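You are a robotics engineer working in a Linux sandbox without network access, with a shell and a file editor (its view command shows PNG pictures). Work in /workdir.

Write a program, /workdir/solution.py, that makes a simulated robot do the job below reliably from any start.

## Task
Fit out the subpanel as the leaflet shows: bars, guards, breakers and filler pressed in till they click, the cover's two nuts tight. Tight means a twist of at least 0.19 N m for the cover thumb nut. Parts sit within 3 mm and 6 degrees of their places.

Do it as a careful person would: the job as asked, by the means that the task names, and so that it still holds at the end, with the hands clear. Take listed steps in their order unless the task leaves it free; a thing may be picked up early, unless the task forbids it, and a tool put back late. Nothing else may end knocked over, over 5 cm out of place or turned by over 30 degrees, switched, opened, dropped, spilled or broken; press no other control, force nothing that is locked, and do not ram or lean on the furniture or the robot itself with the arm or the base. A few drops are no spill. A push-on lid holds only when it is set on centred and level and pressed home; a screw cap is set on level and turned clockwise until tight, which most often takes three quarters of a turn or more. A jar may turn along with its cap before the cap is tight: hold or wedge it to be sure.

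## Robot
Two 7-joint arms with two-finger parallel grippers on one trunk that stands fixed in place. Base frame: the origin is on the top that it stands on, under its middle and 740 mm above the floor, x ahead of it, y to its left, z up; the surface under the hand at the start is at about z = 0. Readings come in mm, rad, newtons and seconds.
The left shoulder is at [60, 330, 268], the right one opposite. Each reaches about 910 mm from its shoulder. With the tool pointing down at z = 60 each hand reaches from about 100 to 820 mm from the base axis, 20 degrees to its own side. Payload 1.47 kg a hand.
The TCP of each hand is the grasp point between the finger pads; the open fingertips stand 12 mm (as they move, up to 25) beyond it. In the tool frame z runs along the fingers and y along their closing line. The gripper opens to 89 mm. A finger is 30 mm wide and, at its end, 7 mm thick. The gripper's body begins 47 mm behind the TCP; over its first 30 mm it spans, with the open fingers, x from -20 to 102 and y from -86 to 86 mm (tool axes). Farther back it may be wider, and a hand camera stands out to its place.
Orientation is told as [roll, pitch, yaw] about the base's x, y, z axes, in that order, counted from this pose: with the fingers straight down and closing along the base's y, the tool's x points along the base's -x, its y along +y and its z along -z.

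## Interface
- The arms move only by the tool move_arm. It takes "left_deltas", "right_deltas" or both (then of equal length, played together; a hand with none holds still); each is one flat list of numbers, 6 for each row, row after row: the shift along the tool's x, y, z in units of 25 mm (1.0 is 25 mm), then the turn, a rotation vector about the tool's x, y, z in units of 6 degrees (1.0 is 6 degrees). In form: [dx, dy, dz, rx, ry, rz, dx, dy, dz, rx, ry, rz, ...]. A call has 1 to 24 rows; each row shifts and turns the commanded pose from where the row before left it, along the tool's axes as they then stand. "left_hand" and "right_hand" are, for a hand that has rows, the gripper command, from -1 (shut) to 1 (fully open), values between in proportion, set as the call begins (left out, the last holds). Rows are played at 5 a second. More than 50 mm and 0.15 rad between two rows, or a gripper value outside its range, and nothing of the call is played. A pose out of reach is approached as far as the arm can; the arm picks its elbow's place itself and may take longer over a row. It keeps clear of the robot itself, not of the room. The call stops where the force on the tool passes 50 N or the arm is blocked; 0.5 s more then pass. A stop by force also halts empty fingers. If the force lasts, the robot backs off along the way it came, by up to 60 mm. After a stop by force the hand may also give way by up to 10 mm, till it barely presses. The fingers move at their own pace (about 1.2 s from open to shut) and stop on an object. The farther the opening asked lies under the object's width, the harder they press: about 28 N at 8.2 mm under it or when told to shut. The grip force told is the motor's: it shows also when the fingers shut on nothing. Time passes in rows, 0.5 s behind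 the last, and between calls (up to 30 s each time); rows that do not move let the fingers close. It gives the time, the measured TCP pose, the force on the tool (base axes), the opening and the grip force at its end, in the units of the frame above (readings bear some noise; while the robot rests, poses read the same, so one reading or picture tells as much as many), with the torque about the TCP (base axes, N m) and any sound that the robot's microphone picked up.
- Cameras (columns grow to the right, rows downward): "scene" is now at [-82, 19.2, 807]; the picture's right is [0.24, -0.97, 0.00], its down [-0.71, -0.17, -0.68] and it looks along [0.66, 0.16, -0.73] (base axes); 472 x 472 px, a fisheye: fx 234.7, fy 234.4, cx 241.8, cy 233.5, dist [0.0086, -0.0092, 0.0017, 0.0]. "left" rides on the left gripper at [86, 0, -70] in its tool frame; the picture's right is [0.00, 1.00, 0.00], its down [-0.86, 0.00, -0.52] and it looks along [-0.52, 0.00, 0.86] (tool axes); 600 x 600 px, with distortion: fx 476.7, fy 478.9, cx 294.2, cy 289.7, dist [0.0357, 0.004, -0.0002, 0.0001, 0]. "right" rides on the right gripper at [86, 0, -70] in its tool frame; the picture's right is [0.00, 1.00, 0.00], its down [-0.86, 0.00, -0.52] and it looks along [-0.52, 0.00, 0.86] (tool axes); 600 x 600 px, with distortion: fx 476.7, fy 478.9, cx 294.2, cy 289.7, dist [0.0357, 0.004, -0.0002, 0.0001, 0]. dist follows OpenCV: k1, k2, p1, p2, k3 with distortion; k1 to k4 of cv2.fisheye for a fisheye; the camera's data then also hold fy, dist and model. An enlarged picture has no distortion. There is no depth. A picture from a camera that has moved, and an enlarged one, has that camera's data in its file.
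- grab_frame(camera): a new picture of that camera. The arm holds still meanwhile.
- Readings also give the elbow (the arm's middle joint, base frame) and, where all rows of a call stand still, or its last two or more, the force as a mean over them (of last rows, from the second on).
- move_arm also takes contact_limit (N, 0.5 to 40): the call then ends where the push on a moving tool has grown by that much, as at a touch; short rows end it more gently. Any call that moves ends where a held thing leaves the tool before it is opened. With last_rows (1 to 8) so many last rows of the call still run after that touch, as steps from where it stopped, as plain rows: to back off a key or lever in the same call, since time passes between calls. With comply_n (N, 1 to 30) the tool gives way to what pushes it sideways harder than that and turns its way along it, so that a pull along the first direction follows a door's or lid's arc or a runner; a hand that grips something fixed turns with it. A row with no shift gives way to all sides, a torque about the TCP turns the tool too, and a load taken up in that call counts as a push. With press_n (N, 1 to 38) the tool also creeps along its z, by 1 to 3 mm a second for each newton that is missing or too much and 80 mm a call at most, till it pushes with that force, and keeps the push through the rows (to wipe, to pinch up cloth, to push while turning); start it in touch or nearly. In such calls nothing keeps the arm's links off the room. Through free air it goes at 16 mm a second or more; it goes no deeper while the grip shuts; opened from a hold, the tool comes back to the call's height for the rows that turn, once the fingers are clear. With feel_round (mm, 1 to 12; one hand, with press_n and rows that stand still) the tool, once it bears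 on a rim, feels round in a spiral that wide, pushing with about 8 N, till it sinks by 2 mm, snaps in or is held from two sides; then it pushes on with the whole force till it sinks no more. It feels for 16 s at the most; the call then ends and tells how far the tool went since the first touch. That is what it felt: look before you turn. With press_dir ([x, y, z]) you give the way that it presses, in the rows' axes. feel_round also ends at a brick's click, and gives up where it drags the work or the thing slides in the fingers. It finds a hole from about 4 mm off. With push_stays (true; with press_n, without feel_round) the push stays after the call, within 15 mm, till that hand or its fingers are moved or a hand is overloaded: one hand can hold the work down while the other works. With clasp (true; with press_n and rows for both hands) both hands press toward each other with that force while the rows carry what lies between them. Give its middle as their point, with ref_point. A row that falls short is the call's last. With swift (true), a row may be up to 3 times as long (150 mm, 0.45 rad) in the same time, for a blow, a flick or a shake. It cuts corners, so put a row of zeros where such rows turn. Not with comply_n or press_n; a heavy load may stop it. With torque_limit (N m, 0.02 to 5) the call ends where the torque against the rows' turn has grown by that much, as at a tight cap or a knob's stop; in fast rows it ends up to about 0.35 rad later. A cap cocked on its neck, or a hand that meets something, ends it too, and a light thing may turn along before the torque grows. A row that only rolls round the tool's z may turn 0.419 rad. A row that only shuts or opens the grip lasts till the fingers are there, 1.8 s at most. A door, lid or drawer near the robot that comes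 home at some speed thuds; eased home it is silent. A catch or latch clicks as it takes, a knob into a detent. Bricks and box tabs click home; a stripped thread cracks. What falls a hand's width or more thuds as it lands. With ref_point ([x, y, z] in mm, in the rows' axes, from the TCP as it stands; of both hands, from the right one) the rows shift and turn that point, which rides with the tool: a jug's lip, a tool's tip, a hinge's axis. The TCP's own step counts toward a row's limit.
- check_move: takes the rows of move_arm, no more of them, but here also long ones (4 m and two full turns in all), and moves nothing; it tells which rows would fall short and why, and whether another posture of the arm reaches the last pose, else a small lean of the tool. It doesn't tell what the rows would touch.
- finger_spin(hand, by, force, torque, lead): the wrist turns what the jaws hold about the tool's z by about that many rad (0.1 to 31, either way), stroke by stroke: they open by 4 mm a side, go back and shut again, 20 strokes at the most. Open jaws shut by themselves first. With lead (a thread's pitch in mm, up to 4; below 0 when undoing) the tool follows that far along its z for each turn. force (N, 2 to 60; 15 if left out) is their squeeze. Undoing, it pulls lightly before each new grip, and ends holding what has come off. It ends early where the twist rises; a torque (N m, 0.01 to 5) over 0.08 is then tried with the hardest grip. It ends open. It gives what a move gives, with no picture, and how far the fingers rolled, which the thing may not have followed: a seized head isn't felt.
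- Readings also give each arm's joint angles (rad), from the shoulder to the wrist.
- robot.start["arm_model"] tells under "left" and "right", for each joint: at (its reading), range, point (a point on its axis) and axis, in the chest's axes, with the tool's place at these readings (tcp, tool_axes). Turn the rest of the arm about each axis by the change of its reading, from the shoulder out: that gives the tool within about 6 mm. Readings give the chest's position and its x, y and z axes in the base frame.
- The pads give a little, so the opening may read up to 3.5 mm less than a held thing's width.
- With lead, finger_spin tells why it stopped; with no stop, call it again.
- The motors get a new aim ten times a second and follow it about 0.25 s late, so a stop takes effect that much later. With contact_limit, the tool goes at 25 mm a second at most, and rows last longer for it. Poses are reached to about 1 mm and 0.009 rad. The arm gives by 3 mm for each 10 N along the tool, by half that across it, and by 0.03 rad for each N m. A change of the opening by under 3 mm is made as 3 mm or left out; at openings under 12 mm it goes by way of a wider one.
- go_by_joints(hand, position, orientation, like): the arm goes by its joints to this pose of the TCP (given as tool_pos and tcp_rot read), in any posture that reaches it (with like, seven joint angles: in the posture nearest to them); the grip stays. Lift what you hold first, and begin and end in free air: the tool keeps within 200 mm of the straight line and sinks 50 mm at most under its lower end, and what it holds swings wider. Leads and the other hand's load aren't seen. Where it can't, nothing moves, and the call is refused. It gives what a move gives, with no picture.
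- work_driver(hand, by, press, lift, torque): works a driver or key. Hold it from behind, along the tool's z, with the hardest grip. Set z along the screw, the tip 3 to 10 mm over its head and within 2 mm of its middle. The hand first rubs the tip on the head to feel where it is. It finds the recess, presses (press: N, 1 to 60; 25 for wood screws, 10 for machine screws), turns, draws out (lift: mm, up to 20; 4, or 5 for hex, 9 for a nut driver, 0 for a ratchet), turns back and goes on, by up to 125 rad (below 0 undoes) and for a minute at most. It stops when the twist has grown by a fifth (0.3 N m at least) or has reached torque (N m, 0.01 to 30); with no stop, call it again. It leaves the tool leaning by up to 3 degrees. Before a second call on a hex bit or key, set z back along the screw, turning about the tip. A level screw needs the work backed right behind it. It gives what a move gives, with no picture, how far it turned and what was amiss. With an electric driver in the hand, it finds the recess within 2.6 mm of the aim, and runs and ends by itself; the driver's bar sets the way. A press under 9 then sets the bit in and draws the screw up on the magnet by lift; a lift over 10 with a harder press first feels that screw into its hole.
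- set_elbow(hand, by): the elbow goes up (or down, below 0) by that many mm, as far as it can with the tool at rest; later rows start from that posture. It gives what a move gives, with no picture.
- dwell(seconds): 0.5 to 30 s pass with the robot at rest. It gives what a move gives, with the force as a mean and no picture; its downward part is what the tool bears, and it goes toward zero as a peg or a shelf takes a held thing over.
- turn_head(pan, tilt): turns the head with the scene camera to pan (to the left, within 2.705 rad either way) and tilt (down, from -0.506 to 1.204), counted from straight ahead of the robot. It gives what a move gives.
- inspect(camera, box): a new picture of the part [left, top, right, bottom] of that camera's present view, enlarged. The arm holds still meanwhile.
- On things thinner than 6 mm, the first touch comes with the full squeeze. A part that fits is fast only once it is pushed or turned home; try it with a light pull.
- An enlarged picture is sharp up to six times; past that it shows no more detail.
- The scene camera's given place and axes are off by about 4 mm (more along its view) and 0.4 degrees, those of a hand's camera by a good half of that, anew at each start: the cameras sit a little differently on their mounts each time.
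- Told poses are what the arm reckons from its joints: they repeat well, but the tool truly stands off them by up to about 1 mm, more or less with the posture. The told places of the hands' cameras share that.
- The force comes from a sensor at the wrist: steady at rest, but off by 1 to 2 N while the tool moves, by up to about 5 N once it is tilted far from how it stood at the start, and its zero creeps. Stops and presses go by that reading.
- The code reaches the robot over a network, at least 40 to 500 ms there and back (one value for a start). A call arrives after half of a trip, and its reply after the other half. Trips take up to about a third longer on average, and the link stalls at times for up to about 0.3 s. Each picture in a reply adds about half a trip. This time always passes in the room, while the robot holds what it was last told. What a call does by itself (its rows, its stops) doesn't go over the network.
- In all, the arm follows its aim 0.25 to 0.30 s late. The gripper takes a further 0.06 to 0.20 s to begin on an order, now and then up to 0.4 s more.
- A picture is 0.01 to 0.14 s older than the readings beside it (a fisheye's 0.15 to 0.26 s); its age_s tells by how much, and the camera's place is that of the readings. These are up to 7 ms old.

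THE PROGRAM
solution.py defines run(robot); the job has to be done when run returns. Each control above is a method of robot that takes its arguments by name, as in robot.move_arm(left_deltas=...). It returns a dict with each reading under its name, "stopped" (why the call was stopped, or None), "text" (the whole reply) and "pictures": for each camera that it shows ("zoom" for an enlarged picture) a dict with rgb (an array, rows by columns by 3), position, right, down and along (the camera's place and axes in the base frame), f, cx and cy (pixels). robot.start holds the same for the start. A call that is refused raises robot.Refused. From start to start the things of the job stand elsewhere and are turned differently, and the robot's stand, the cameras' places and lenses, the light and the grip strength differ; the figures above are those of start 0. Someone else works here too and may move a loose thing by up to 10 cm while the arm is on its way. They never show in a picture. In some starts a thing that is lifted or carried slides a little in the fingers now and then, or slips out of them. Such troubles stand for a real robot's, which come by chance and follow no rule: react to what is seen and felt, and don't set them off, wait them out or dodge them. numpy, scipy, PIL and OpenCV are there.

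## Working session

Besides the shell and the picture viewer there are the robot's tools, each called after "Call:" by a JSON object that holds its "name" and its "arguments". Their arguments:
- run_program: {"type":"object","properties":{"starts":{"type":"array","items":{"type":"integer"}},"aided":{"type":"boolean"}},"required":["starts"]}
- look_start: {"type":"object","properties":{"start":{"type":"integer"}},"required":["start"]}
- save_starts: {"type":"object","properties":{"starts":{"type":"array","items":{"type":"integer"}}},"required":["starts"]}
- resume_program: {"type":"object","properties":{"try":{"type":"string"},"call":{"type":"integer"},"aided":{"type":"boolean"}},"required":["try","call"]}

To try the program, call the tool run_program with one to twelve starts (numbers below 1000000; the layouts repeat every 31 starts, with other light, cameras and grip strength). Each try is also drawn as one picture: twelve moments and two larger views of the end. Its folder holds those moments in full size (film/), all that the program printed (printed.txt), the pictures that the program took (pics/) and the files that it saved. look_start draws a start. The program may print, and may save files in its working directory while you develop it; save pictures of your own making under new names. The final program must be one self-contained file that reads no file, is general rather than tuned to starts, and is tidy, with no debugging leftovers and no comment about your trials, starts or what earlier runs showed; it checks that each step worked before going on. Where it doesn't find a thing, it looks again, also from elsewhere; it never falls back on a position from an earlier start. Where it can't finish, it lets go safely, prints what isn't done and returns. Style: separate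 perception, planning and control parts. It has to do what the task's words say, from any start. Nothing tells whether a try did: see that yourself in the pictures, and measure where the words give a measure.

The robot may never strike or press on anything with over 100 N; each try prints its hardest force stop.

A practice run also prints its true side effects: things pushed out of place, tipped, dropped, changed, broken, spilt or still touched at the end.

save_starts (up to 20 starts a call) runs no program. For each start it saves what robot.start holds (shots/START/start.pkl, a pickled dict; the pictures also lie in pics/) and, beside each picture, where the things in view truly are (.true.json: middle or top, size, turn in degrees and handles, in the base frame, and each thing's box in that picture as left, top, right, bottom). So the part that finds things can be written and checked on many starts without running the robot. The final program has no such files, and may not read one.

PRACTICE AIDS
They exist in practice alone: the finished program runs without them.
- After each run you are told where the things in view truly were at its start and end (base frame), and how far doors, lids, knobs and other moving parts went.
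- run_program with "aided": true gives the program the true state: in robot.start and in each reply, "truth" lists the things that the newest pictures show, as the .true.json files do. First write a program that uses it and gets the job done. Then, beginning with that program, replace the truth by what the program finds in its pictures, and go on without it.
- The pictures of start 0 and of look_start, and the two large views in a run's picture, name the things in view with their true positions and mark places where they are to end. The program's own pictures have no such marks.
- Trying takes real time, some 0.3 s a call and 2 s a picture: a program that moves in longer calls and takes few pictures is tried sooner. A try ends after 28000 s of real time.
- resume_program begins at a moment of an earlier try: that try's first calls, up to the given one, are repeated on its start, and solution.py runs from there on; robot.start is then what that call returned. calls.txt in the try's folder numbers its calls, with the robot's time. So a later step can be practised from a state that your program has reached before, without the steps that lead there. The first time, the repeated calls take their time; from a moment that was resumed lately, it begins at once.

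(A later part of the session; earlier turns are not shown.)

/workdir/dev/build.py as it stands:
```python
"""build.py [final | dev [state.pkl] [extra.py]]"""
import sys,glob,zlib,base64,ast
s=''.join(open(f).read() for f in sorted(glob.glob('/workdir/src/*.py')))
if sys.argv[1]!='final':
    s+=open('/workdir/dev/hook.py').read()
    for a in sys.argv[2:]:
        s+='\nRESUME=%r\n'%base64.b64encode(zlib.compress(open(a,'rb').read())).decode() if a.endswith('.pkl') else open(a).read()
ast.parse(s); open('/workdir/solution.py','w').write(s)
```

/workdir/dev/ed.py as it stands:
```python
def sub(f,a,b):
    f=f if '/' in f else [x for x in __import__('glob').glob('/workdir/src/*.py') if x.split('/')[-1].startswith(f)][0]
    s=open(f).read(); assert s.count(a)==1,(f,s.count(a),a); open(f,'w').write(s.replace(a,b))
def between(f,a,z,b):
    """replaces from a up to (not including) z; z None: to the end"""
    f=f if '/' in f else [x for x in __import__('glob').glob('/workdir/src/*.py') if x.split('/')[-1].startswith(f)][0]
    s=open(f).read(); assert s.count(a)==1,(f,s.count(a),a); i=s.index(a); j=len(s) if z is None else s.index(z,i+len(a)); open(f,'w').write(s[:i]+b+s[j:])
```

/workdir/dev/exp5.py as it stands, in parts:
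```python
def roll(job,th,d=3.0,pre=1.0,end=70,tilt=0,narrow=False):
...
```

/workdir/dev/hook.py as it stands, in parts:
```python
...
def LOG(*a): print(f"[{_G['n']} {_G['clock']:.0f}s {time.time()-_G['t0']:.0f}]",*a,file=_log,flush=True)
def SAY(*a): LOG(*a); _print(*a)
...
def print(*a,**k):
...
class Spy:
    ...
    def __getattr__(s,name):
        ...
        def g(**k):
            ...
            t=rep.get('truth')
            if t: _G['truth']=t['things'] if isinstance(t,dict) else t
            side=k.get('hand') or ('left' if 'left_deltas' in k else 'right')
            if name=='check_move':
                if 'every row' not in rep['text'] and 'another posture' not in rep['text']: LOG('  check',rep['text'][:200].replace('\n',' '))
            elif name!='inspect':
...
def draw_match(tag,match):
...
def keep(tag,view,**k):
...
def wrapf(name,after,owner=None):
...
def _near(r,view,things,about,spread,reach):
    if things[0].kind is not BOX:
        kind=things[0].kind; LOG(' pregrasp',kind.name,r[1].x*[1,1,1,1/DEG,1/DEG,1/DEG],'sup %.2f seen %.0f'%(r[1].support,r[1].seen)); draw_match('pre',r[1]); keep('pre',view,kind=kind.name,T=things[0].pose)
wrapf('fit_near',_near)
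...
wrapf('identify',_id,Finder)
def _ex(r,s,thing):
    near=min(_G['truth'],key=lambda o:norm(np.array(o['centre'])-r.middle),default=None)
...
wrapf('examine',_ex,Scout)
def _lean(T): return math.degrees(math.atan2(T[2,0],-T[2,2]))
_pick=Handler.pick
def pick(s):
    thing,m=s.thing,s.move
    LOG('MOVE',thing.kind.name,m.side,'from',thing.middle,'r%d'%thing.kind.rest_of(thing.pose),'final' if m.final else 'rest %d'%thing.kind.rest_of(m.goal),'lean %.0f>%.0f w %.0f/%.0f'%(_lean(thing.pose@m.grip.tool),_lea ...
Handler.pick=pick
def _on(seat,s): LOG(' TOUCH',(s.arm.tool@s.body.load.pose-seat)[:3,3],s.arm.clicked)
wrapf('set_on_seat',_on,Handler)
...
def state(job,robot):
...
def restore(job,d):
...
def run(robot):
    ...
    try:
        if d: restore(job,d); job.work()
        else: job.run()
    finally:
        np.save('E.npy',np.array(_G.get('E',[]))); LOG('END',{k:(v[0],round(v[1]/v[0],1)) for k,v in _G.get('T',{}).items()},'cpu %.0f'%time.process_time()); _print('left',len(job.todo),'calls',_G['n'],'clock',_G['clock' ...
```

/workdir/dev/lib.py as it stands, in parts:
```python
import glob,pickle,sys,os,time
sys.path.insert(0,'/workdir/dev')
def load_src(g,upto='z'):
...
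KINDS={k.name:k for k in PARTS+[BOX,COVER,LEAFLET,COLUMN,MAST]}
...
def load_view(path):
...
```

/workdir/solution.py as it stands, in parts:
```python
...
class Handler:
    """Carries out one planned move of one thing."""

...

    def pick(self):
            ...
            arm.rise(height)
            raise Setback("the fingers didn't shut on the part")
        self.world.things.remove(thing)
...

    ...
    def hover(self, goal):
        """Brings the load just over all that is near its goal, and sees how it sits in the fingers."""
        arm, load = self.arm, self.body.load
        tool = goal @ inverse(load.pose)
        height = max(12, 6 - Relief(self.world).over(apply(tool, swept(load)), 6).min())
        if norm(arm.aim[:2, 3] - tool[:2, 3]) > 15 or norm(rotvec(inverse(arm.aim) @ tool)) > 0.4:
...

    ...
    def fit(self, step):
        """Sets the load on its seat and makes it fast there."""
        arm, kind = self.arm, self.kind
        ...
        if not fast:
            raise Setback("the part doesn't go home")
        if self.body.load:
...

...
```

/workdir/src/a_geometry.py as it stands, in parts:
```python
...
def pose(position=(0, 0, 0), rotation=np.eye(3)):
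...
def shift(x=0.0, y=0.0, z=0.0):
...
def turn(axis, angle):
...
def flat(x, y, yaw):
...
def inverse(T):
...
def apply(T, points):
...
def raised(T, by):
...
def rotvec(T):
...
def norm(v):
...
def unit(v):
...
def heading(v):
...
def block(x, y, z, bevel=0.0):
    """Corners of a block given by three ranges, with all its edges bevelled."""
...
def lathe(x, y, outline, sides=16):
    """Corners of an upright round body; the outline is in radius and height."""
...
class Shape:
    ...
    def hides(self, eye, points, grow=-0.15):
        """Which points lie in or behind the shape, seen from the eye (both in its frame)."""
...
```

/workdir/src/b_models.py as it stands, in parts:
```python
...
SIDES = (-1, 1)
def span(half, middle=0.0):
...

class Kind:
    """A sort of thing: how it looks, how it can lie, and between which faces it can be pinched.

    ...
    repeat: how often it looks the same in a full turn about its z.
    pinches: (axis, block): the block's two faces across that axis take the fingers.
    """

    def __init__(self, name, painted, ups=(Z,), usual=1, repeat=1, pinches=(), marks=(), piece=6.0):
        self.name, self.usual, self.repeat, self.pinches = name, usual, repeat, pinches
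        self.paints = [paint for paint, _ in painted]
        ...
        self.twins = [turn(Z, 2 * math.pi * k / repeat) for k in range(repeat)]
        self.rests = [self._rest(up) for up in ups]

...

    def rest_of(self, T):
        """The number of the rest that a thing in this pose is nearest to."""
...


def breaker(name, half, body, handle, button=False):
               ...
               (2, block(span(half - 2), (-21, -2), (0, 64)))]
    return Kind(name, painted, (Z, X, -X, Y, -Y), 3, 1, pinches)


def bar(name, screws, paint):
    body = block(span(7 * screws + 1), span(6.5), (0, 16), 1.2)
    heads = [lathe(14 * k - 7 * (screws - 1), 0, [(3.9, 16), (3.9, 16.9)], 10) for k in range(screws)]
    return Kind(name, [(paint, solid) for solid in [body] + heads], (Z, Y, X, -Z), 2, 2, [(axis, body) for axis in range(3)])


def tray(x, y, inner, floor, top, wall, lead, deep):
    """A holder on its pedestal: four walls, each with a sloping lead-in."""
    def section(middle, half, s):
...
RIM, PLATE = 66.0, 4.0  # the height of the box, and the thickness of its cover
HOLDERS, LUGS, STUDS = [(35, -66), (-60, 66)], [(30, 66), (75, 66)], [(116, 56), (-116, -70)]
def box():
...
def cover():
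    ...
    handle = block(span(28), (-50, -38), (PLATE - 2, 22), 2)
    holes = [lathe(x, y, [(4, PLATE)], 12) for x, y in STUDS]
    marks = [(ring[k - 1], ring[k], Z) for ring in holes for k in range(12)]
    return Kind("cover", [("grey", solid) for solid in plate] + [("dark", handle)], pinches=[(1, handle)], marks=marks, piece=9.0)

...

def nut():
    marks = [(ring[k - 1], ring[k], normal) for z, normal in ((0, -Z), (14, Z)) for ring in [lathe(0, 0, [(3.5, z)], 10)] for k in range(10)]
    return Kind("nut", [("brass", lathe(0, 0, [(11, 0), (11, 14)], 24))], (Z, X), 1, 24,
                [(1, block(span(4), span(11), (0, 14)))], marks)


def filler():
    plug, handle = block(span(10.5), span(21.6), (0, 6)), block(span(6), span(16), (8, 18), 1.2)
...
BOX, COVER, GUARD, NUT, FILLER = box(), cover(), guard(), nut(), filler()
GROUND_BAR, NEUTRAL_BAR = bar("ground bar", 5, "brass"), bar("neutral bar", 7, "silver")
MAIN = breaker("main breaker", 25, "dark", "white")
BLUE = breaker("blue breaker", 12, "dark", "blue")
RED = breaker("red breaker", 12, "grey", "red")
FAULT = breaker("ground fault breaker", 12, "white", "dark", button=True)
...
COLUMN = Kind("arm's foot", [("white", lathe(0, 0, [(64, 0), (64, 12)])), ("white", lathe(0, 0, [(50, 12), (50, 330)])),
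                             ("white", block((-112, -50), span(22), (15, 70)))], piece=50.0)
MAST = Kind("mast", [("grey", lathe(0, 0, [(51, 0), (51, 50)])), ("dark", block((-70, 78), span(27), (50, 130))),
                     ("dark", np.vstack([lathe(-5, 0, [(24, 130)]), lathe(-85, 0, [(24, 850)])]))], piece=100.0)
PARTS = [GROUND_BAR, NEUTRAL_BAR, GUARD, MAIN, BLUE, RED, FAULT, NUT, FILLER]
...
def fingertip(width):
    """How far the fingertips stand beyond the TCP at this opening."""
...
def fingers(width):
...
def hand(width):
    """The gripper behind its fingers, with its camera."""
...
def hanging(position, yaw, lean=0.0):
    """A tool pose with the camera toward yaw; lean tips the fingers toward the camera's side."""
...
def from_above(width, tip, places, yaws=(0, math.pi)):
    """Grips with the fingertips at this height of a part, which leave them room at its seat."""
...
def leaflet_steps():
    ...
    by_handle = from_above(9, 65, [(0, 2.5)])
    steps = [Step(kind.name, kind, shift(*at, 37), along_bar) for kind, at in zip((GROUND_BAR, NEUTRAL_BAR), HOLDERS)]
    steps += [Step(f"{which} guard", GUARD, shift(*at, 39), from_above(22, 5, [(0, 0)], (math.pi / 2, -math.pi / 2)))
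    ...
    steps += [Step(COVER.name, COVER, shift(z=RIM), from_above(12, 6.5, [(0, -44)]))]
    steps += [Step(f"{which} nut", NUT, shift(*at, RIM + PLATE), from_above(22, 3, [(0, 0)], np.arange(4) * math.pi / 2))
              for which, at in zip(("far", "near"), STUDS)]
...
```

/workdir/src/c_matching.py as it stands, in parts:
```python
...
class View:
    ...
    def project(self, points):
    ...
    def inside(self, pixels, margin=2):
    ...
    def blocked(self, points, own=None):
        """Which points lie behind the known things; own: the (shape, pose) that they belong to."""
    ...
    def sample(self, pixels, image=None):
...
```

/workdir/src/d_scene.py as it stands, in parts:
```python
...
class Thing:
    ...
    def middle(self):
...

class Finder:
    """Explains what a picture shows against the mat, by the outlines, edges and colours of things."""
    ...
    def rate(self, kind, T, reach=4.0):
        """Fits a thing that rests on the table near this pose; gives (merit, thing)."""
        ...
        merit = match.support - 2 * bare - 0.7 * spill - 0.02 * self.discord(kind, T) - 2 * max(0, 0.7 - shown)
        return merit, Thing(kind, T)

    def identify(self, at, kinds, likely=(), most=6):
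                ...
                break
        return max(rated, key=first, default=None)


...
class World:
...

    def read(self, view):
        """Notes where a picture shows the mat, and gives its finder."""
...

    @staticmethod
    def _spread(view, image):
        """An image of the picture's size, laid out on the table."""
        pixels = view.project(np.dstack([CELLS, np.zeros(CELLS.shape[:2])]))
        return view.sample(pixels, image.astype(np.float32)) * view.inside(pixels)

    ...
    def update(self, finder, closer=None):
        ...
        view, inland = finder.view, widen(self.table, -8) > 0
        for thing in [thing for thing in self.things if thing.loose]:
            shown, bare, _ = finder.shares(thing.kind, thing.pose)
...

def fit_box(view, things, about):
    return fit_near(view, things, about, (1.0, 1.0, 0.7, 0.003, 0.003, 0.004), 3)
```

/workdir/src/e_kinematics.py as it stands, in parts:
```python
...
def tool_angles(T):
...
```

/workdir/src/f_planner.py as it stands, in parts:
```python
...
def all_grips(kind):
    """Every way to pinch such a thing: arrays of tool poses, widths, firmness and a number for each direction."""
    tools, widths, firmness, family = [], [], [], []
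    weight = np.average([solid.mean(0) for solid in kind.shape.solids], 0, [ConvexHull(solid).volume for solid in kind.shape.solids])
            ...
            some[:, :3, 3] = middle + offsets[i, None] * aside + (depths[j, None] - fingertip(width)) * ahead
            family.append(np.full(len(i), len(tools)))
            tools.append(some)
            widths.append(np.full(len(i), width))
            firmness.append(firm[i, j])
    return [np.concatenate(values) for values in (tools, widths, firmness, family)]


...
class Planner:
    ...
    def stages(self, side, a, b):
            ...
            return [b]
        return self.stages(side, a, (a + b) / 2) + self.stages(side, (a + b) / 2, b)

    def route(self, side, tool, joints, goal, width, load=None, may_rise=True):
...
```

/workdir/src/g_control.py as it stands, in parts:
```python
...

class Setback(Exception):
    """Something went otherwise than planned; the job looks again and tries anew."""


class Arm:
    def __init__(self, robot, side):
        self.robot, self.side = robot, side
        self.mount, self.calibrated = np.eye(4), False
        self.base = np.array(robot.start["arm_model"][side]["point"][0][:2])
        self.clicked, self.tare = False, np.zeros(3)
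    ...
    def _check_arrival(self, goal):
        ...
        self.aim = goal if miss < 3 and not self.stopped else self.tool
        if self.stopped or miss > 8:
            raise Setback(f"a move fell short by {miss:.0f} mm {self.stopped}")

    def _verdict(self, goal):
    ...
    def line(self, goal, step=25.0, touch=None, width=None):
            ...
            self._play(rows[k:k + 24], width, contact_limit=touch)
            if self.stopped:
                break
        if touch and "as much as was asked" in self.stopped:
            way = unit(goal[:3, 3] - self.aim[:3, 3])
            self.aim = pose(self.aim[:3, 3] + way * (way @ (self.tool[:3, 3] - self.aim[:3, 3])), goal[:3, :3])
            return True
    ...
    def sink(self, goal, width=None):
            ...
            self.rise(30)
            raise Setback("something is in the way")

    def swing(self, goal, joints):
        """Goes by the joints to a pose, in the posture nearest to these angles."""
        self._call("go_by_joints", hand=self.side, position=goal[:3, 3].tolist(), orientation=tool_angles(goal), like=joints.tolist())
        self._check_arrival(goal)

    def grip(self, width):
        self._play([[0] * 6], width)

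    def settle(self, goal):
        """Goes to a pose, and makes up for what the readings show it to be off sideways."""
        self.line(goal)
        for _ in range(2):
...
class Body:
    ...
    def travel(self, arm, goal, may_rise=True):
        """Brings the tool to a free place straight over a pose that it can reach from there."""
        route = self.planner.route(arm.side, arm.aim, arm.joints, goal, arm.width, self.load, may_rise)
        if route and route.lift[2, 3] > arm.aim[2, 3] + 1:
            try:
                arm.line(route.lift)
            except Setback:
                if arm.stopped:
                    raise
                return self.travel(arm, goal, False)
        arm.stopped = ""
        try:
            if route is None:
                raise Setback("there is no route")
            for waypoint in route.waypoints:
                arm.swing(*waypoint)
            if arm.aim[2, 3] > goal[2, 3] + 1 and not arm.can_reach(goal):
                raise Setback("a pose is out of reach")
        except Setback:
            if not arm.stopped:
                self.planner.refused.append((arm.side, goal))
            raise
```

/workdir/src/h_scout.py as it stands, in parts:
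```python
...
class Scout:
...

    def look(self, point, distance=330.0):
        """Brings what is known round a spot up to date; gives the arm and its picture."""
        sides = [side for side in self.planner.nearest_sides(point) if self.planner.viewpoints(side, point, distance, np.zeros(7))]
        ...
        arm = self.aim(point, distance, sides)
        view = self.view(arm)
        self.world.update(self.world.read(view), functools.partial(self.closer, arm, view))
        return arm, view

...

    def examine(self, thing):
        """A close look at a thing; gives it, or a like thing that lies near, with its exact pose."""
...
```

```bash
cd /workdir; export OMP_NUM_THREADS=1 OPENBLAS_NUM_THREADS=1; cp -r src src_bak1; cat > /tmp/e.py <<'E'
import sys; sys.path.insert(0,'/workdir/dev')
from ed import *
# ---- models
sub('b_','''    pinches: (axis, block): the block's two faces across that axis take the fingers.
    """

    def __init__(self, name, painted, ups=(Z,), usual=1, repeat=1, pinches=(), marks=(), piece=6.0):''','''    pinches: (axis, block): the block's two faces across that axis take the fingers.
    flips: axes about which half a turn leaves its outline nearly the same.
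    """

    def __init__(self, name, painted, ups=(Z,), usual=1, repeat=1, pinches=(), flips=(), marks=(), piece=6.0):''')
sub('b_','''        self.rests = [''','''        self.flips = [pose(self.middle) @ turn(axis, math.pi) @ pose(-self.middle) for axis in flips]
        self.rests = [''')
sub('b_','3, 1, pinches)','3, 1, pinches, [Z])')
sub('b_','''class Kind:''','''def ring(middle, radius, normal, sides=10):
    """The rim of a hole, as lines drawn on a face."""
    spoke = radius * np.roll(normal, 1)
    points = [middle + apply(turn(normal, 2 * math.pi * k / sides), spoke) for k in range(sides)]
    return [(points[k - 1], points[k], normal) for k in range(sides)]


class Kind:''')
between('b_','def bar(','def tray(','''def bar(name, screws, paint):
    body, places = block(span(7 * screws + 1), span(6.5), (0, 16), 1.2), 14 * np.arange(screws) - 7 * (screws - 1)
    heads = [lathe(x, 0, [(3.9, 16), (3.9, 16.9)], 10) for x in places]
    holes = [line for x in places for s in SIDES for line in ring((x, s * 6.5, 8), 2.1, s * Y, 8)]
    return Kind(name, [(paint, solid) for solid in [body] + heads], (Z, Y, X, -Z), 2, 2, [(axis, body) for axis in range(3)], [X], holes)


''')
between('b_','''    holes = [lathe(x, y, [(4, PLATE)], 12)''','''    return Kind("cover"''','''    marks = [line for x, y in STUDS for line in ring((x, y, PLATE), 4, Z, 12)]
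''')
between('b_','def nut():','def filler():','''def nut():
    painted = [("brass", lathe(0, 0, [(12, 4.5), (12, 14)], 24)), ("brass", lathe(0, 0, [(7.7, 0), (7.7, 4.5)], 20))]
    pinches = [(1, block(span(4), span(12), (4.5, 14))), (2, block(span(6), span(6), (0, 14)))]
    return Kind("nut", painted, (Z, X, -Z), 1, 24, pinches, marks=ring((0, 0, 0), 4, -Z) + ring((0, 0, 14), 4, Z))


''')
sub('b_','from_above(22, 3, [(0, 0)], np.arange(4)','from_above(24, 3.5, [(0, 0)], np.arange(4)')
sub('b_','''GROUND_BAR, NEUTRAL_BAR = bar("ground bar", 5, "brass"), bar("neutral bar", 7, "silver")''','''GROUND_BAR, NEUTRAL_BAR = BARS = bar("ground bar", 5, "brass"), bar("neutral bar", 7, "silver")''')
sub('b_','zip((GROUND_BAR, NEUTRAL_BAR), HOLDERS)','zip(BARS, HOLDERS)')
# ---- perception
sub('d_','''class Finder:''','''def telltale(view, kind, T):
    """For a bar: 1 if its top in this pose shows the row of screws, -1 if it is bare, 0 if it is out of sight."""
    if kind not in BARS:
        return 0.0
    screws, eye, ramp = round(kind.shape.high[0] / 7), apply(inverse(T), view.pose[:3, 3]), unit(np.arange(28) - 13.5)[:, None]
    ripples = []
    for y, z in itertools.product((-3, 0, 3), (16.4, 17)):
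        line = np.array([(x, y, 17) for x in np.arange(0.25 - 7 * screws, 7 * screws, 0.5)])
        points = apply(T, line + (z - 17) * Z)
        pixels = view.project(points)
        seen = view.inside(pixels) & ~view.blocked(points, (kind.shape, T)) & ~kind.shape.hides(eye, line, -0.1)
        rows = view.sample(pixels).reshape(screws, 28, 3)[seen.reshape(screws, 28).all(1)]  # one row for each screw
        if len(rows) > 1:
            rows = rows - rows.mean(1, keepdims=True) - ramp * (rows * ramp).sum(1, keepdims=True)
            ripples.append(((rows.sum(0) ** 2).sum() - (rows ** 2).sum()) / (28 * len(rows) * (len(rows) - 1)))
    return float(np.clip(math.sqrt(max(0, *ripples)) / 0.015 - 2, -1, 1)) if ripples else 0.0


class Finder:''')
sub('d_','''        return merit, Thing(kind, T)
''','''        return merit + 0.1 * telltale(self.view, kind, T), Thing(kind, T)
''')
sub('d_','''        return max(rated, key=first, default=None)
''','''        if not rated:
            return None
        merit, best = max(rated, key=first)
        return max([(merit, best)] + [self.rate(best.kind, best.pose @ flip) for flip in best.kind.flips], key=first)
''')
sub('d_','''def fit_box(view, things, about):''','''def fit_lying(view, kind, T, reach):
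    """How well a thing that lies near this pose fits the picture, and the shift by which it does."""
    spread = np.multiply((1, 1, 0, 0, 0, 1 / kind.radius if kind is not NUT else 1e-4), reach / 2) + (0, 0, 0.8, 0.003, 0.003, 0)
    change, match = fit_near(view, [Thing(kind, T)], apply(T, kind.middle), spread, reach)
    return match.support + 0.1 * telltale(view, kind, change @ T), change


def fit_box(view, things, about):''')
# ---- planner
sub('f_','''    return [np.concatenate(values) for values in (tools, widths, firmness, family)]
''','''    if kind is NUT:  # it can be pinched from any side
        rolls = np.float32(kind.twins[:12:2])
        tools, widths, firmness = [roll @ some for roll in rolls for some in tools], widths * len(rolls), firmness * len(rolls)
    family = [np.full(len(some), number) for number, some in enumerate(tools)]
    return [np.concatenate(values) for values in (tools, widths, firmness, family)]
''')
sub('f_','''            family.append(np.full(len(i), len(tools)))
''','')
sub('f_','tools, widths, firmness, family = [], [], [], []','tools, widths, firmness = [], [], []')
sub('f_','''        return self.stages(side, a, (a + b) / 2) + self.stages(side, (a + b) / 2, b)
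''','''        halfway = max((a + share * (b - a) for share in (0.5, 0.38, 0.62, 0.25, 0.75)), key=lambda joints: min(abs(joints[5]), 0.35))
        return self.stages(side, a, halfway) + self.stages(side, halfway, b)
''')
# ---- control
between('g_','class Setback','class Arm','''class Setback(Exception):
    """Something went otherwise than planned; where is the spot that needs a new look, if any."""

    def __init__(self, reason, where=None):
        super().__init__(reason)
        self.where = where


''')
sub('g_','''        if self.stopped or miss > 8:
            raise Setback(f"a move fell short by {miss:.0f} mm {self.stopped}")
''','''        if self.stopped:
            raise Setback(self.stopped, self.tool[:3, 3])
        if miss > 8:
            raise Setback(f"a move fell short by {miss:.0f} mm")
''')
sub('g_','''            raise Setback("something is in the way")''','''            raise Setback("something is in the way", goal[:3, 3])''')
between('g_','''        self._call("go_by_joints"''','''    def grip(''','''        try:
            self._call("go_by_joints", hand=self.side, position=goal[:3, 3].tolist(), orientation=tool_angles(goal), like=joints.tolist())
        except Setback:
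            if not self.can_reach(goal):
                raise
            self.line(goal)
        self._check_arrival(goal)

''')
sub('g_','''in the posture nearest to these angles."""''','''in the posture nearest to these angles; failing that, straight."""''')
between('g_','''        route = self.planner.route(''',None,'''        route = self.planner.route(arm.side, arm.aim, arm.joints, goal, arm.width, self.load, may_rise)
        if route and route.lift[2, 3] > arm.aim[2, 3] + 1:
            try:
                arm.line(route.lift)
            except Setback:
                if arm.stopped:
                    raise
                return self.travel(arm, goal, False)
        try:
            if route is None:
                raise Setback("there is no route")
            for waypoint in route.waypoints:
                arm.swing(*waypoint)
            if arm.aim[2, 3] > goal[2, 3] + 1 and not arm.can_reach(goal):
                raise Setback("a pose is out of reach")
        except Setback as setback:
            if setback.where is None:
                self.planner.refused.append((arm.side, goal))
            raise
''')
# ---- scout
sub('h_','''    def examine(self, thing):''','''    def search(self, kind):
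        """Looks for a part that isn't where it was: first nearby, then over the whole table again."""
        if not self.explore(lambda: self.world.of_kind(kind)):
            self.world.forget(self.world.box.middle, math.inf)
            for finder in self.sweep():
                self.world.update(finder)
            if not self.explore(lambda: self.world.of_kind(kind)):
                raise Setback("the part isn't in sight")

    def examine(self, thing):''')
between('h_','''    def examine(self, thing):''',None,'''    def review(self, point):
        """A new look round a spot where something went amiss, and a close one at each part there."""
        world, point = self.world, np.append(point[:2], 10)
        covers = [thing for thing in world.of_kind(COVER) if norm(thing.middle - point) < 120]
        arm, view = self.look(point, 480 if covers else 330, covers)
        for thing in [t for t in world.things if t.loose and t.kind in PARTS and norm(t.middle - point) < 70 and world.on_mat(t)]:
            kind = thing.kind
            finder = world.enlarged(self.closer(arm, view, thing.middle, kind.radius + 20), thing)
            found = finder.identify(finder.view.project(thing.middle), PARTS, [(kind, kind.rest_of(thing.pose))])
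            merit, seen = max([finder.rate(kind, thing.pose)] + [(found[0] - 0.02, found[1])] * bool(found), key=first)
            thing.kind, thing.pose = seen.kind, seen.pose
            if merit < 0.1:
                world.things.remove(thing)

    def confirm(self, arm, thing):
        """From just over a thing: its pose as this arm sees it, or None if it lies so differently that a new plan is due."""
        kind, view = thing.kind, self.view(arm)
        merit, change = fit_lying(view, kind, thing.pose, 6)
        if merit < 0.55:
            merit, change = max((merit + 0.05, change), fit_lying(view, kind, thing.pose, 20), key=first)
        flipped = False
        for flip in kind.flips:
            other, more = fit_lying(view, kind, change @ thing.pose @ flip, 3)
            if other > merit + 0.015:
                merit, change, flipped, thing.pose = other, more @ change, True, thing.pose @ flip
        if merit < 0.42:
            raise Setback("the part has moved", thing.middle)
        seen, moved = change @ thing.pose, norm(apply(change @ thing.pose - thing.pose, kind.shape.corners)).max()
        thing.pose = flat(*(seen[:2, 3] - thing.pose[:2, 3]), 0) @ pose(thing.pose[:3, 3], (flat(0, 0, rotvec(change)[2]) @ thing.pose)[:3, :3])
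        return None if flipped or moved > 12 else seen

    def locate(self, arm, thing, seat):
        """How far a thing that was let go stands off its seat; its pose is brought up to date."""
        kind = thing.kind
        spread = (0.4, 0.4, 3, 0.003, 0.003, 1e-4) if kind is NUT else (2, 2, 3, 3 / kind.radius, 3 / kind.radius, 2 / kind.radius)
        change, match = fit_near(self.view(arm), [Thing(kind, seat)], apply(seat, kind.middle), spread, 8)
        if match.support < 0.3:
            return math.inf
        thing.pose = change @ thing.pose
        return norm(apply(change @ seat - seat, kind.shape.corners)).max()
''')
sub('h_','''    def look(self, point, distance=330.0):
        """Brings what is known round a spot up to date; gives the arm and its picture."""''','''    def look(self, point, distance=330.0, doubted=()):
        """Brings what is known round a spot up to date, finding the doubted things anew; gives the arm and its picture."""''')
sub('h_','''        view = self.view(arm)
        self.world.update(''','''        view = self.view(arm)
        self.world.things[:] = [thing for thing in self.world.things if thing not in doubted]
        self.world.update(''')
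sub('d_','''    def read(self, view):''','''    @staticmethod
    def on_mat(thing):
        return apply(thing.pose, thing.kind.shape.corners)[:, 2].min() < 3

    def read(self, view):''')
sub('d_','''        for thing in [thing for thing in self.things if thing.loose]:''','''        for thing in [thing for thing in self.things if thing.loose and self.on_mat(thing)]:''')
E
python3 /tmp/e.py
cat > src/i_handling.py <<'E'

# =============================================================================
# Handling: taking a part, setting it down, and fitting it
# =============================================================================


FORCES = (12, 22, 31, 39, 46)  # the steps by which a push grows till a part clicks
TIGHT = 0.26  # the twist for a nut, in N m: well over the 0.19 asked


class Handler:
    """Carries out one planned move of one thing."""

    def __init__(self, scout, thing, move):
        self.scout, self.body, self.world = scout, scout.body, scout.world
        self.thing, self.kind, self.move = thing, thing.kind, move
        self.arm = self.body.use(move.side)

    def pick(self):
        """Takes the thing; or leaves it and says no, if it lies otherwise than the plan supposed."""
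        arm, thing, grip, opening = self.arm, self.thing, self.move.grip, self.move.opening
        self.body.travel(arm, thing.pose @ grip.tool)
        tips = apply(thing.pose @ grip.tool, gripper_points(opening)[0])
        height = apply(thing.pose, self.kind.shape.corners)[:, 2].max() + 10 - tips[:, 2].min()
        arm.sink(raised(thing.pose @ grip.tool, height), opening)
        if abs(arm.width - opening) > 3:
            arm.grip(opening)
        seen = self.scout.confirm(arm, thing)
        if seen is None:
            return False
        arm.line(raised(seen @ grip.tool, height))
        arm.sink(seen @ grip.tool)
        arm.grip(max(0, grip.width - 12))
        if not self.holds():
            arm.grip(opening)
            arm.rise(height)
            raise Setback("the fingers didn't shut on the part", thing.middle)
        self.world.things.remove(thing)
        self.body.load = Thing(self.kind, inverse(grip.tool))
        return True

    def holds(self):
        return -4.5 < self.arm.width - self.move.grip.width < 2.5

    def hover(self, goal):
        """Brings the load just over all that is near its goal, and sees how it sits in the fingers.

        Gives the picture, the height, and how far the load has slid: infinite if it can't be made out.
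        """
        arm, load = self.arm, self.body.load
        tool = goal @ inverse(load.pose)
        height = max(12, 6 - Relief(self.world).over(apply(tool, swept(load)), 6).min())
        if norm(arm.aim[:2, 3] - tool[:2, 3]) > 15 or norm(rotvec(inverse(arm.aim) @ tool)) > 0.4:
            self.body.travel(arm, tool)
        arm.sink(raised(tool, height))
        if not self.holds():
            raise Setback("the part has left the fingers", arm.tool[:3, 3])
        view = self.scout.view(arm)
        for reach in (6, 15):
            held, match = fit_in_hand(view, self.kind, load.pose, reach)
            if match.support > 0.4:
                slide, load.pose = norm(apply(held - load.pose, self.kind.shape.corners)).max(), held
                return view, height, slide
        return view, height, math.inf

    def let_go(self, opening, T):
        self.thing, self.body.load = Thing(self.kind, T), None
        self.world.things.append(self.thing)
        self.arm.grip(opening)

    def set_down(self, goal):
        arm = self.arm
        seen = self.hover(goal)[2] < math.inf
        tool = goal @ inverse(self.body.load.pose)
        if seen:
            arm.sink(raised(tool, 6))
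        arm.touch(raised(tool, -3), 1.5, 3)
        self.let_go(self.move.opening, goal)
        arm.rise(15, step=5)

    def put_back(self):
        """After a setback: gets the hand empty, with its load back where it came from. Tells whether it was still held."""
        self.arm.grip(max(0, self.move.grip.width - 12))
        if not self.holds():
            self.body.load = None
            self.world.forget(self.arm.tool[:3, 3], 150)
            return False
        self.set_down(self.thing.pose)
        return True

    def fit(self):
        """Sets the load on its seat and makes it fast there."""
        arm = self.arm
        for miss in ((0, 0), (0, 0), (1.2, 0), (-1.2, 0), (0, 1.2), (0, -1.2)):
            seat, above = self.set_on_seat(miss)
            if seat is not None and self.make_fast(seat):
                self.thing.loose, self.thing.pose = False, self.move.goal
                self.world.fitted.append(self.thing)
                return
            if not self.body.load:
                break
            arm.rise(above[2, 3] - arm.aim[2, 3], step=8)
        raise Setback("the part doesn't go home")

    def set_on_seat(self, miss):
        """Lowers the load till it rests. Gives the seat's pose as this arm sees it (None if the load stays high) and the pose above."""
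        arm, world, goal = self.arm, self.world, self.move.goal
        view, height, slide = self.hover(goal)
        if slide > 6:
            view, height, slide = self.hover(goal)
        if slide == math.inf:
            raise Setback("the part can't be made out between the fingers")
        seat = fit_box(view, [world.box] + world.fitted, goal[:3, 3])[0] @ goal
        tool = shift(*miss) @ seat @ inverse(self.body.load.pose)
        arm.settle(raised(tool, height))
        arm.touch(raised(tool, -3), 3, 4)
        return seat if arm.tool[2, 3] - tool[2, 3] < (10 if self.kind is NUT else 4.5) else None, raised(tool, height)

    def make_fast(self, seat):
        """Tells whether the part has gone home; if not, it may still be held."""
        arm, kind = self.arm, self.kind
        if kind is NUT:
            return self.screw_down(seat)
        if kind is COVER:
            self.release()
            return self.scout.locate(arm, self.thing, seat) < 6
        if kind in BARS or kind is GUARD:  # these would slide in the fingers under the whole push
            arm.press(FORCES[:1])
            self.release()
            if not (arm.clicked or self.press_on_top(seat)):
                self.scout.locate(arm, self.thing, seat)
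        else:
            arm.press(FORCES)
            if arm.clicked:
                self.release()
        return arm.clicked

    def release(self):
        self.let_go(self.move.grip.width + 6, self.move.goal)
        self.arm.rise(22, step=8)

    def press_on_top(self, seat):
        arm = self.arm
        top = hanging(apply(seat, (0, 0, self.kind.shape.high[2] + fingertip(0))), heading(arm.aim[:, 0]))
        arm.grip(0)
        arm.line(raised(top, 6))
        arm.touch(raised(top, -3), 1.5, 3)
        arm.press(FORCES)
        arm.rise(15, step=8)
        return arm.clicked

    def screw_down(self, seat):
        arm, width = self.arm, self.move.grip.width
        self.let_go(width + 8, self.move.goal)
        arm.settle(hanging(apply(seat, (0, 0, 9.5 + fingertip(width))), heading(arm.aim[:, 0])))
        for _ in range(6):
            arm.spin(31, force=15, torque=TIGHT, lead=1.0)
            if arm.stopped:
                break
        tight = "torque asked for" in arm.stopped
        arm.rise(22, step=8)
        return self.scout.locate(arm, self.thing, seat) < 2.5 and tight
E
cat > src/j_job.py <<'E'

# =============================================================================
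# The job: fetch each part, turn it upright where need be, and fit it
# =============================================================================


class Job:
    def __init__(self, robot):
        feet = [Thing(COLUMN, shift(*model["point"][0][:2]), False) for model in map(robot.start["arm_model"].get, ("left", "right"))]
        self.world = World(feet + [Thing(MAST, shift(), False)])
        self.planner = Planner(robot.start, self.world)
        self.body = Body(robot, self.planner)
        self.scout = Scout(self.body)
        self.todo = leaflet_steps()

    def prepare(self):
        self.scout.survey()
        self.scout.calibrate("left")
        wanted = Counter(step.kind for step in self.todo)
        self.scout.explore(lambda: all(len(self.world.of_kind(kind)) >= count for kind, count in wanted.items()))

    def work(self):
        while self.todo:
            self.do(self.todo[0])
            self.todo.pop(0)

    def leave(self):
        for arm in self.body.arms.values():
            try:
                self.body.park(arm)
            except Setback as setback:
                print(f"The {arm.side} arm stays where it is: {setback}")
        for step in self.todo:
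            print(f"Not done: {step.name}")

    def do(self, step):
        """Works at one step till its part is fast."""
        doubt, setbacks, fitted = None, 0, len(self.world.fitted)
        self.planner.refused.clear()
        for _ in range(24):
            try:
                spot, doubt = doubt, None
                if spot is not None:
                    self.scout.review(spot)
                self.advance(step)
            except Setback as setback:
                print(f"{step.name}: {setback}")
                doubt, setbacks = setback.where, setbacks + 1
            if len(self.world.fitted) > fitted:
                return
            if setbacks > 6 or self.body.load:
                break
        raise Setback(f"giving up on the {step.name}")

    def advance(self, step):
        """Makes one move with the step's part."""
        self.scout.search(step.kind)
        thing, move = self.choose(step)
        self.scout.calibrate(move.side)
        handler = Handler(self.scout, thing, move)
        if not handler.pick():
            return
        try:
            handler.fit() if move.final else handler.set_down(move.goal)
        except Setback as setback:
            if self.body.load and not handler.put_back():
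                raise Setback("the part slipped out of the fingers", handler.arm.tool[:3, 3]) from setback
            raise

    def choose(self, step):
        """A part for the step, and the best planned move with it whose poses the robot can take."""
        kind = step.kind
        for thing in sorted(self.world.of_kind(kind), key=lambda t: norm(t.middle - self.world.box.middle) + 1000 * (kind.rest_of(t.pose) > 0)):
            for move in itertools.islice(self.planner.moves(thing, step), 12):
                arm = self.body.use(move.side)
                beyond = [T @ move.grip.tool for T in (thing.pose, move.goal) if not arm.can_take(T @ move.grip.tool)]
                if not beyond:
                    return thing, move
                self.planner.refused += [(move.side, tool) for tool in beyond]
        raise Setback("there is no way to take the part", thing.middle)


def run(robot):
    job = Job(robot)
    try:
        job.prepare()
        job.work()
    except Setback as setback:
        print(f"Stopped: {setback}")
    finally:
        job.leave()
E
cat > /tmp/a.py <<'E'
import sys; sys.path.insert(0,'/workdir/dev')
from lib import *
class S(Scout):
    def __init__(s): pass
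    def view(s,v): return v
for f in sorted(glob.glob('runs/02*/k*pre.pkl')):
    v,d=load_view(f); kind=KINDS[d['kind']]
    if 'breaker' in kind.name: continue
    th=Thing(kind,d['T']); m=fit_lying(v,kind,th.pose,6)[0]
    try: r=S().confirm(v,th); r='replan' if r is None else (r-d['T'])[:3,3]
    except Setback as e: r=e
    print(f[5:],kind.name,kind.rest_of(d['T']),'%.2f'%m,r)
for f in sorted(glob.glob('runs/022*/k*hand.pkl')):
    v,d=load_view(f); kind=KINDS[d['kind']]
    if kind not in (NUT,*BARS): continue
    T,m=fit_in_hand(v,kind,d['held'],6); print(f[5:],kind.name,m.x*[1,1,1,57,57,57],'%.2f'%m.support,m.doubt[:3])
for f in sorted(glob.glob('runs/02*/k*done.pkl')):
    v,d=load_view(f); kind=KINDS[d['kind']]; T=[t for n,t,l in d['things'] if n==kind.name and not l][-1]
    th=Thing(kind,T); print(f[5:],kind.name,'%.1f'%S().locate(v,th,T),(th.pose-T)[:3,3])
E
python3 /tmp/a.py
```

```text
021_start127/k0156_pre.pkl cover 0 0.78 [ 1.42 -0.73  0.96]
021_start127/k0190_pre.pkl filler 0 0.61 [ 2.73  0.91 -0.33]
021_start3/k0083_pre.pkl ground bar 1 0.61 replan
021_start3/k0103_pre.pkl ground bar 1 0.63 replan
021_start3/k0124_pre.pkl ground bar 2 0.28 replan
021_start3/k0145_pre.pkl ground bar 0 0.42 replan
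021_start65/k0092_pre.pkl cover 0 0.20 the part has moved
021_start96/k0092_pre.pkl neutral bar 1 0.85 [0.58 0.71 1.72]
021_start96/k0116_pre.pkl neutral bar 2 0.79 [-1.86  0.07  0.12]
021_start96/k0138_pre.pkl neutral bar 2 0.74 [ 1.02  0.94 -0.15]
021_start96/k0160_pre.pkl guard 0 0.78 [3.24 0.76 0.79]
022_start127/k0090_pre.pkl cover 0 0.14 the part has moved
022_start127/k0113_pre.pkl cover 0 0.79 [0.28 1.29 1.45]
022_start127/k0138_pre.pkl nut 0 0.69 [ 1.59 -0.38  0.43]
022_start127/k0157_pre.pkl nut 0 0.70 [1.47 1.35 0.31]
022_start127/k0213_pre.pkl nut 0 0.64 [-0.68 -0.91  0.08]
022_start127/k0238_pre.pkl filler 0 0.59 [2.42 0.59 0.77]
022_start3/k0081_pre.pkl ground bar 1 0.60 replan
022_start3/k0102_pre.pkl ground bar 1 0.61 replan
022_start3/k0122_pre.pkl ground bar 2 0.31 replan
022_start3/k0142_pre.pkl ground bar 0 0.43 replan
022_start3/k0208_pre.pkl guard 0 0.71 [-1.27  0.9   0.64]
022_start65/k0090_pre.pkl cover 0 0.87 [ 1.23 -1.36  1.23]
022_start65/k0120_pre.pkl nut 0 0.73 [ 2.11 -0.34  0.22]
022_start65/k0139_pre.pkl nut 0 0.74 [0.31 0.61 0.48]
022_start96/k0090_pre.pkl neutral bar 1 0.86 [0.33 1.1  1.33]
022_start96/k0111_pre.pkl neutral bar 2 0.81 [-2.11 -0.51  0.05]
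022_start96/k0136_pre.pkl neutral bar 2 0.77 [-1.12  0.72  0.17]
022_start96/k0160_pre.pkl neutral bar 2 0.77 [-0.88  0.86  0.19]
022_start96/k0184_pre.pkl neutral bar 2 0.79 [-1.07  0.78  0.09]
022_start96/k0205_pre.pkl guard 0 0.69 [0.52 1.54 0.73]
022_start127/k0146_hand.pkl nut [ 1.34  0.07 -1.28 -0.16 -0.93  0.16] 0.76 [0.86 0.26 1.11]
022_start127/k0165_hand.pkl nut [ 0.5   0.11 -0.46 -0.07  1.84  0.  ] 0.76 [0.88 0.17 1.01]
022_start127/k0221_hand.pkl nut [ 0.8  -0.1   0.42  0.02  1.69 -0.  ] 0.77 [0.93 0.17 1.02]
022_start3/k0091_hand.pkl ground bar [ 0.46 -0.2  -0.4   0.03  0.29 -0.17] 0.78 [0.37 0.1  0.49]
022_start3/k0111_hand.pkl ground bar [ 1.13 -0.19 -0.96  0.04  0.22 -0.27] 0.75 [0.79 0.12 0.93]
022_start3/k0130_hand.pkl ground bar [ 0.73 -0.2  -0.97  0.14  0.39  0.09] 0.55 [0.5  0.12 0.34]
022_start3/k0151_hand.pkl ground bar [ 0.89 -0.16 -1.55  0.23  0.44 -0.22] 0.58 [0.54 0.08 0.66]
022_start65/k0128_hand.pkl nut [ 0.32  0.26 -1.36 -0.2  -0.2   0.3 ] 0.76 [0.88 0.25 1.1 ]
022_start65/k0148_hand.pkl nut [ 0.07  0.55 -0.6  -0.26 -0.87  0.02] 0.79 [0.8  0.15 0.9 ]
022_start96/k0098_hand.pkl neutral bar [ 0.41  0.39 -2.08 -0.37  0.37  0.43] 0.78 [0.36 0.08 0.48]
022_start96/k0119_hand.pkl neutral bar [ 1.2   0.38  0.62 -0.19  0.1   0.24] 0.70 [0.49 0.11 0.54]
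022_start96/k0144_hand.pkl neutral bar [ 1.04  0.4   0.55  0.01 -0.02  0.37] 0.69 [0.49 0.11 0.54]
022_start96/k0168_hand.pkl neutral bar [ 1.21  0.37  0.4  -0.27  0.23  0.24] 0.70 [0.49 0.11 0.54]
022_start96/k0192_hand.pkl neutral bar [ 1.22  0.36  0.21 -0.26  0.25  0.3 ] 0.70 [0.51 0.11 0.55]
021_start127/k0171_done.pkl cover 1.5 [-0.05 -0.66  0.79]
022_start127/k0129_done.pkl cover 1.9 [-0.86  0.8   1.04]
022_start127/k0174_done.pkl nut 0.6 [-0.49  0.02  0.38]
022_start127/k0232_done.pkl nut 0.7 [-0.1   0.44  0.47]
022_start127/k0256_done.pkl filler 1.6 [-1.24  0.63  0.21]
022_start3/k0231_done.pkl guard 2.6 [ 0.7  -0.87  1.08]
022_start34/k0131_done.pkl main breaker 2.0 [-1.44 -0.92  0.71]
022_start34/k0195_done.pkl blue breaker 0.7 [0.15 0.13 0.58]
022_start34/k0244_done.pkl ground fault breaker 2.9 [-0.62 -1.27  2.13]
022_start65/k0114_done.pkl cover 2.4 [-0.21 -0.23  1.67]
022_start65/k0157_done.pkl nut 1.1 [0.11 0.   1.08]
022_start96/k0237_done.pkl guard 2.7 [ 0.91 -0.2   2.03]
```

```bash
cd /workdir; export OMP_NUM_THREADS=1 OPENBLAS_NUM_THREADS=1; cat > /tmp/e.py <<'E'
import sys; sys.path.insert(0,'/workdir/dev')
from ed import *
H='/workdir/dev/hook.py'
between(H,'def _ex(r,s,thing):','def _lean','''def _rv(r,s,point): LOG(' reviewed',point,[(t.kind.name,t.kind.rest_of(t.pose),t.middle) for t in s.world.things if t.loose and norm(t.middle-point)<200],[(o['name'],o['centre'],o['tilt']) for o in _G['truth'] if norm(np.array(o['centre'])-point)<200])
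wrapf('review',_rv,Scout)
def _loc(r,s,arm,thing,seat): LOG(' located',thing.kind.name,'%.1f'%r)
wrapf('locate',_loc,Scout)
def _cf(r,s,arm,thing):
    if r is None: LOG(' REPLAN',thing.kind.name)
wrapf('confirm',_cf,Scout)
''')
sub(H,"m.goal[:3,3]); _pick(s)","m.goal[:3,3]); return _pick(s)")
sub(H,"def _on(seat,s): LOG(' TOUCH',(s.arm.tool@s.body.load.pose-seat)[:3,3],s.arm.clicked)","def _on(r,s,miss): LOG(' TOUCH',(s.arm.tool@s.body.load.pose-(s.move.goal if r[0] is None else r[0]))[:3,3],'HIGH' if r[0] is None else '',s.arm.clicked)")
sub(H,"""        if d: restore(job,d); job.work()
        else: job.run()
    finally:
""","""        if d: restore(job,d)
        else: job.prepare()
        job.work()
    except Setback as e: print('Stopped:',e)
    finally:
        if job.world.box: pickle.dump(state(job,robot),open('end.pkl','wb'))
        job.leave()
""")
sub(H,"""            if t: _G['truth']=t['things'] if isinstance(t,dict) else t
""","""            if t:
                _G['truth']=t['things'] if isinstance(t,dict) else t
                _G.setdefault('all',{}).update({(o['name'],tuple(o['centre'])):o for o in _G['truth']})
""")
sub(H,"draw_match('pre',r[1]); keep('pre',view,kind=kind.name,T=things[0].pose)","\n        if _G.get('pre')!=_G['n']: _G['pre']=_G['n']; draw_match('pre',r[1]); keep('pre',view,kind=kind.name,T=things[0].pose)")
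E
python3 /tmp/e.py
cat > dev/exp7.py <<'E'
NAMES={'neutral bar':NEUTRAL_BAR,'ground bar':GROUND_BAR,'lug guard':GUARD,'main breaker':MAIN,'blue-handled breaker':BLUE,'red-handled breaker':RED,'ground fault breaker':FAULT,'filler plate':FILLER,'cover thumb nut':NUT,'subpanel cover':COVER}
def work(job):
    w=job.world; out=[]; used=[]
    for o in _G.get('all',{}).values():
        if o['name'] not in NAMES: continue
        c=np.array(o['centre']); th=min(w.things,key=lambda t:norm(t.middle[:2]-c[:2])); e=th.middle-c
        if norm(e[:2])>30: out.append('MISS %s %s'%(o['name'],c)); continue
        used.append(th)
        if th.kind is not NAMES[o['name']] or abs(e[2])>1.2 or norm(e)>5: out.append('BAD %s as %s %s'%(o['name'],th.kind.name,e))
    out+=['EXTRA %s %s'%(t.kind.name,t.middle) for t in w.things if t.loose and t not in used]
    SAY('CHECK',len(used),out); job.todo.clear; pickle.dump(state(job,_G['robot']),open('s0.pkl','wb'))
Job.work=work
Job.leave=lambda s:None
E
python3 dev/build.py dev dev/exp7.py
```

```text
(no output)
```

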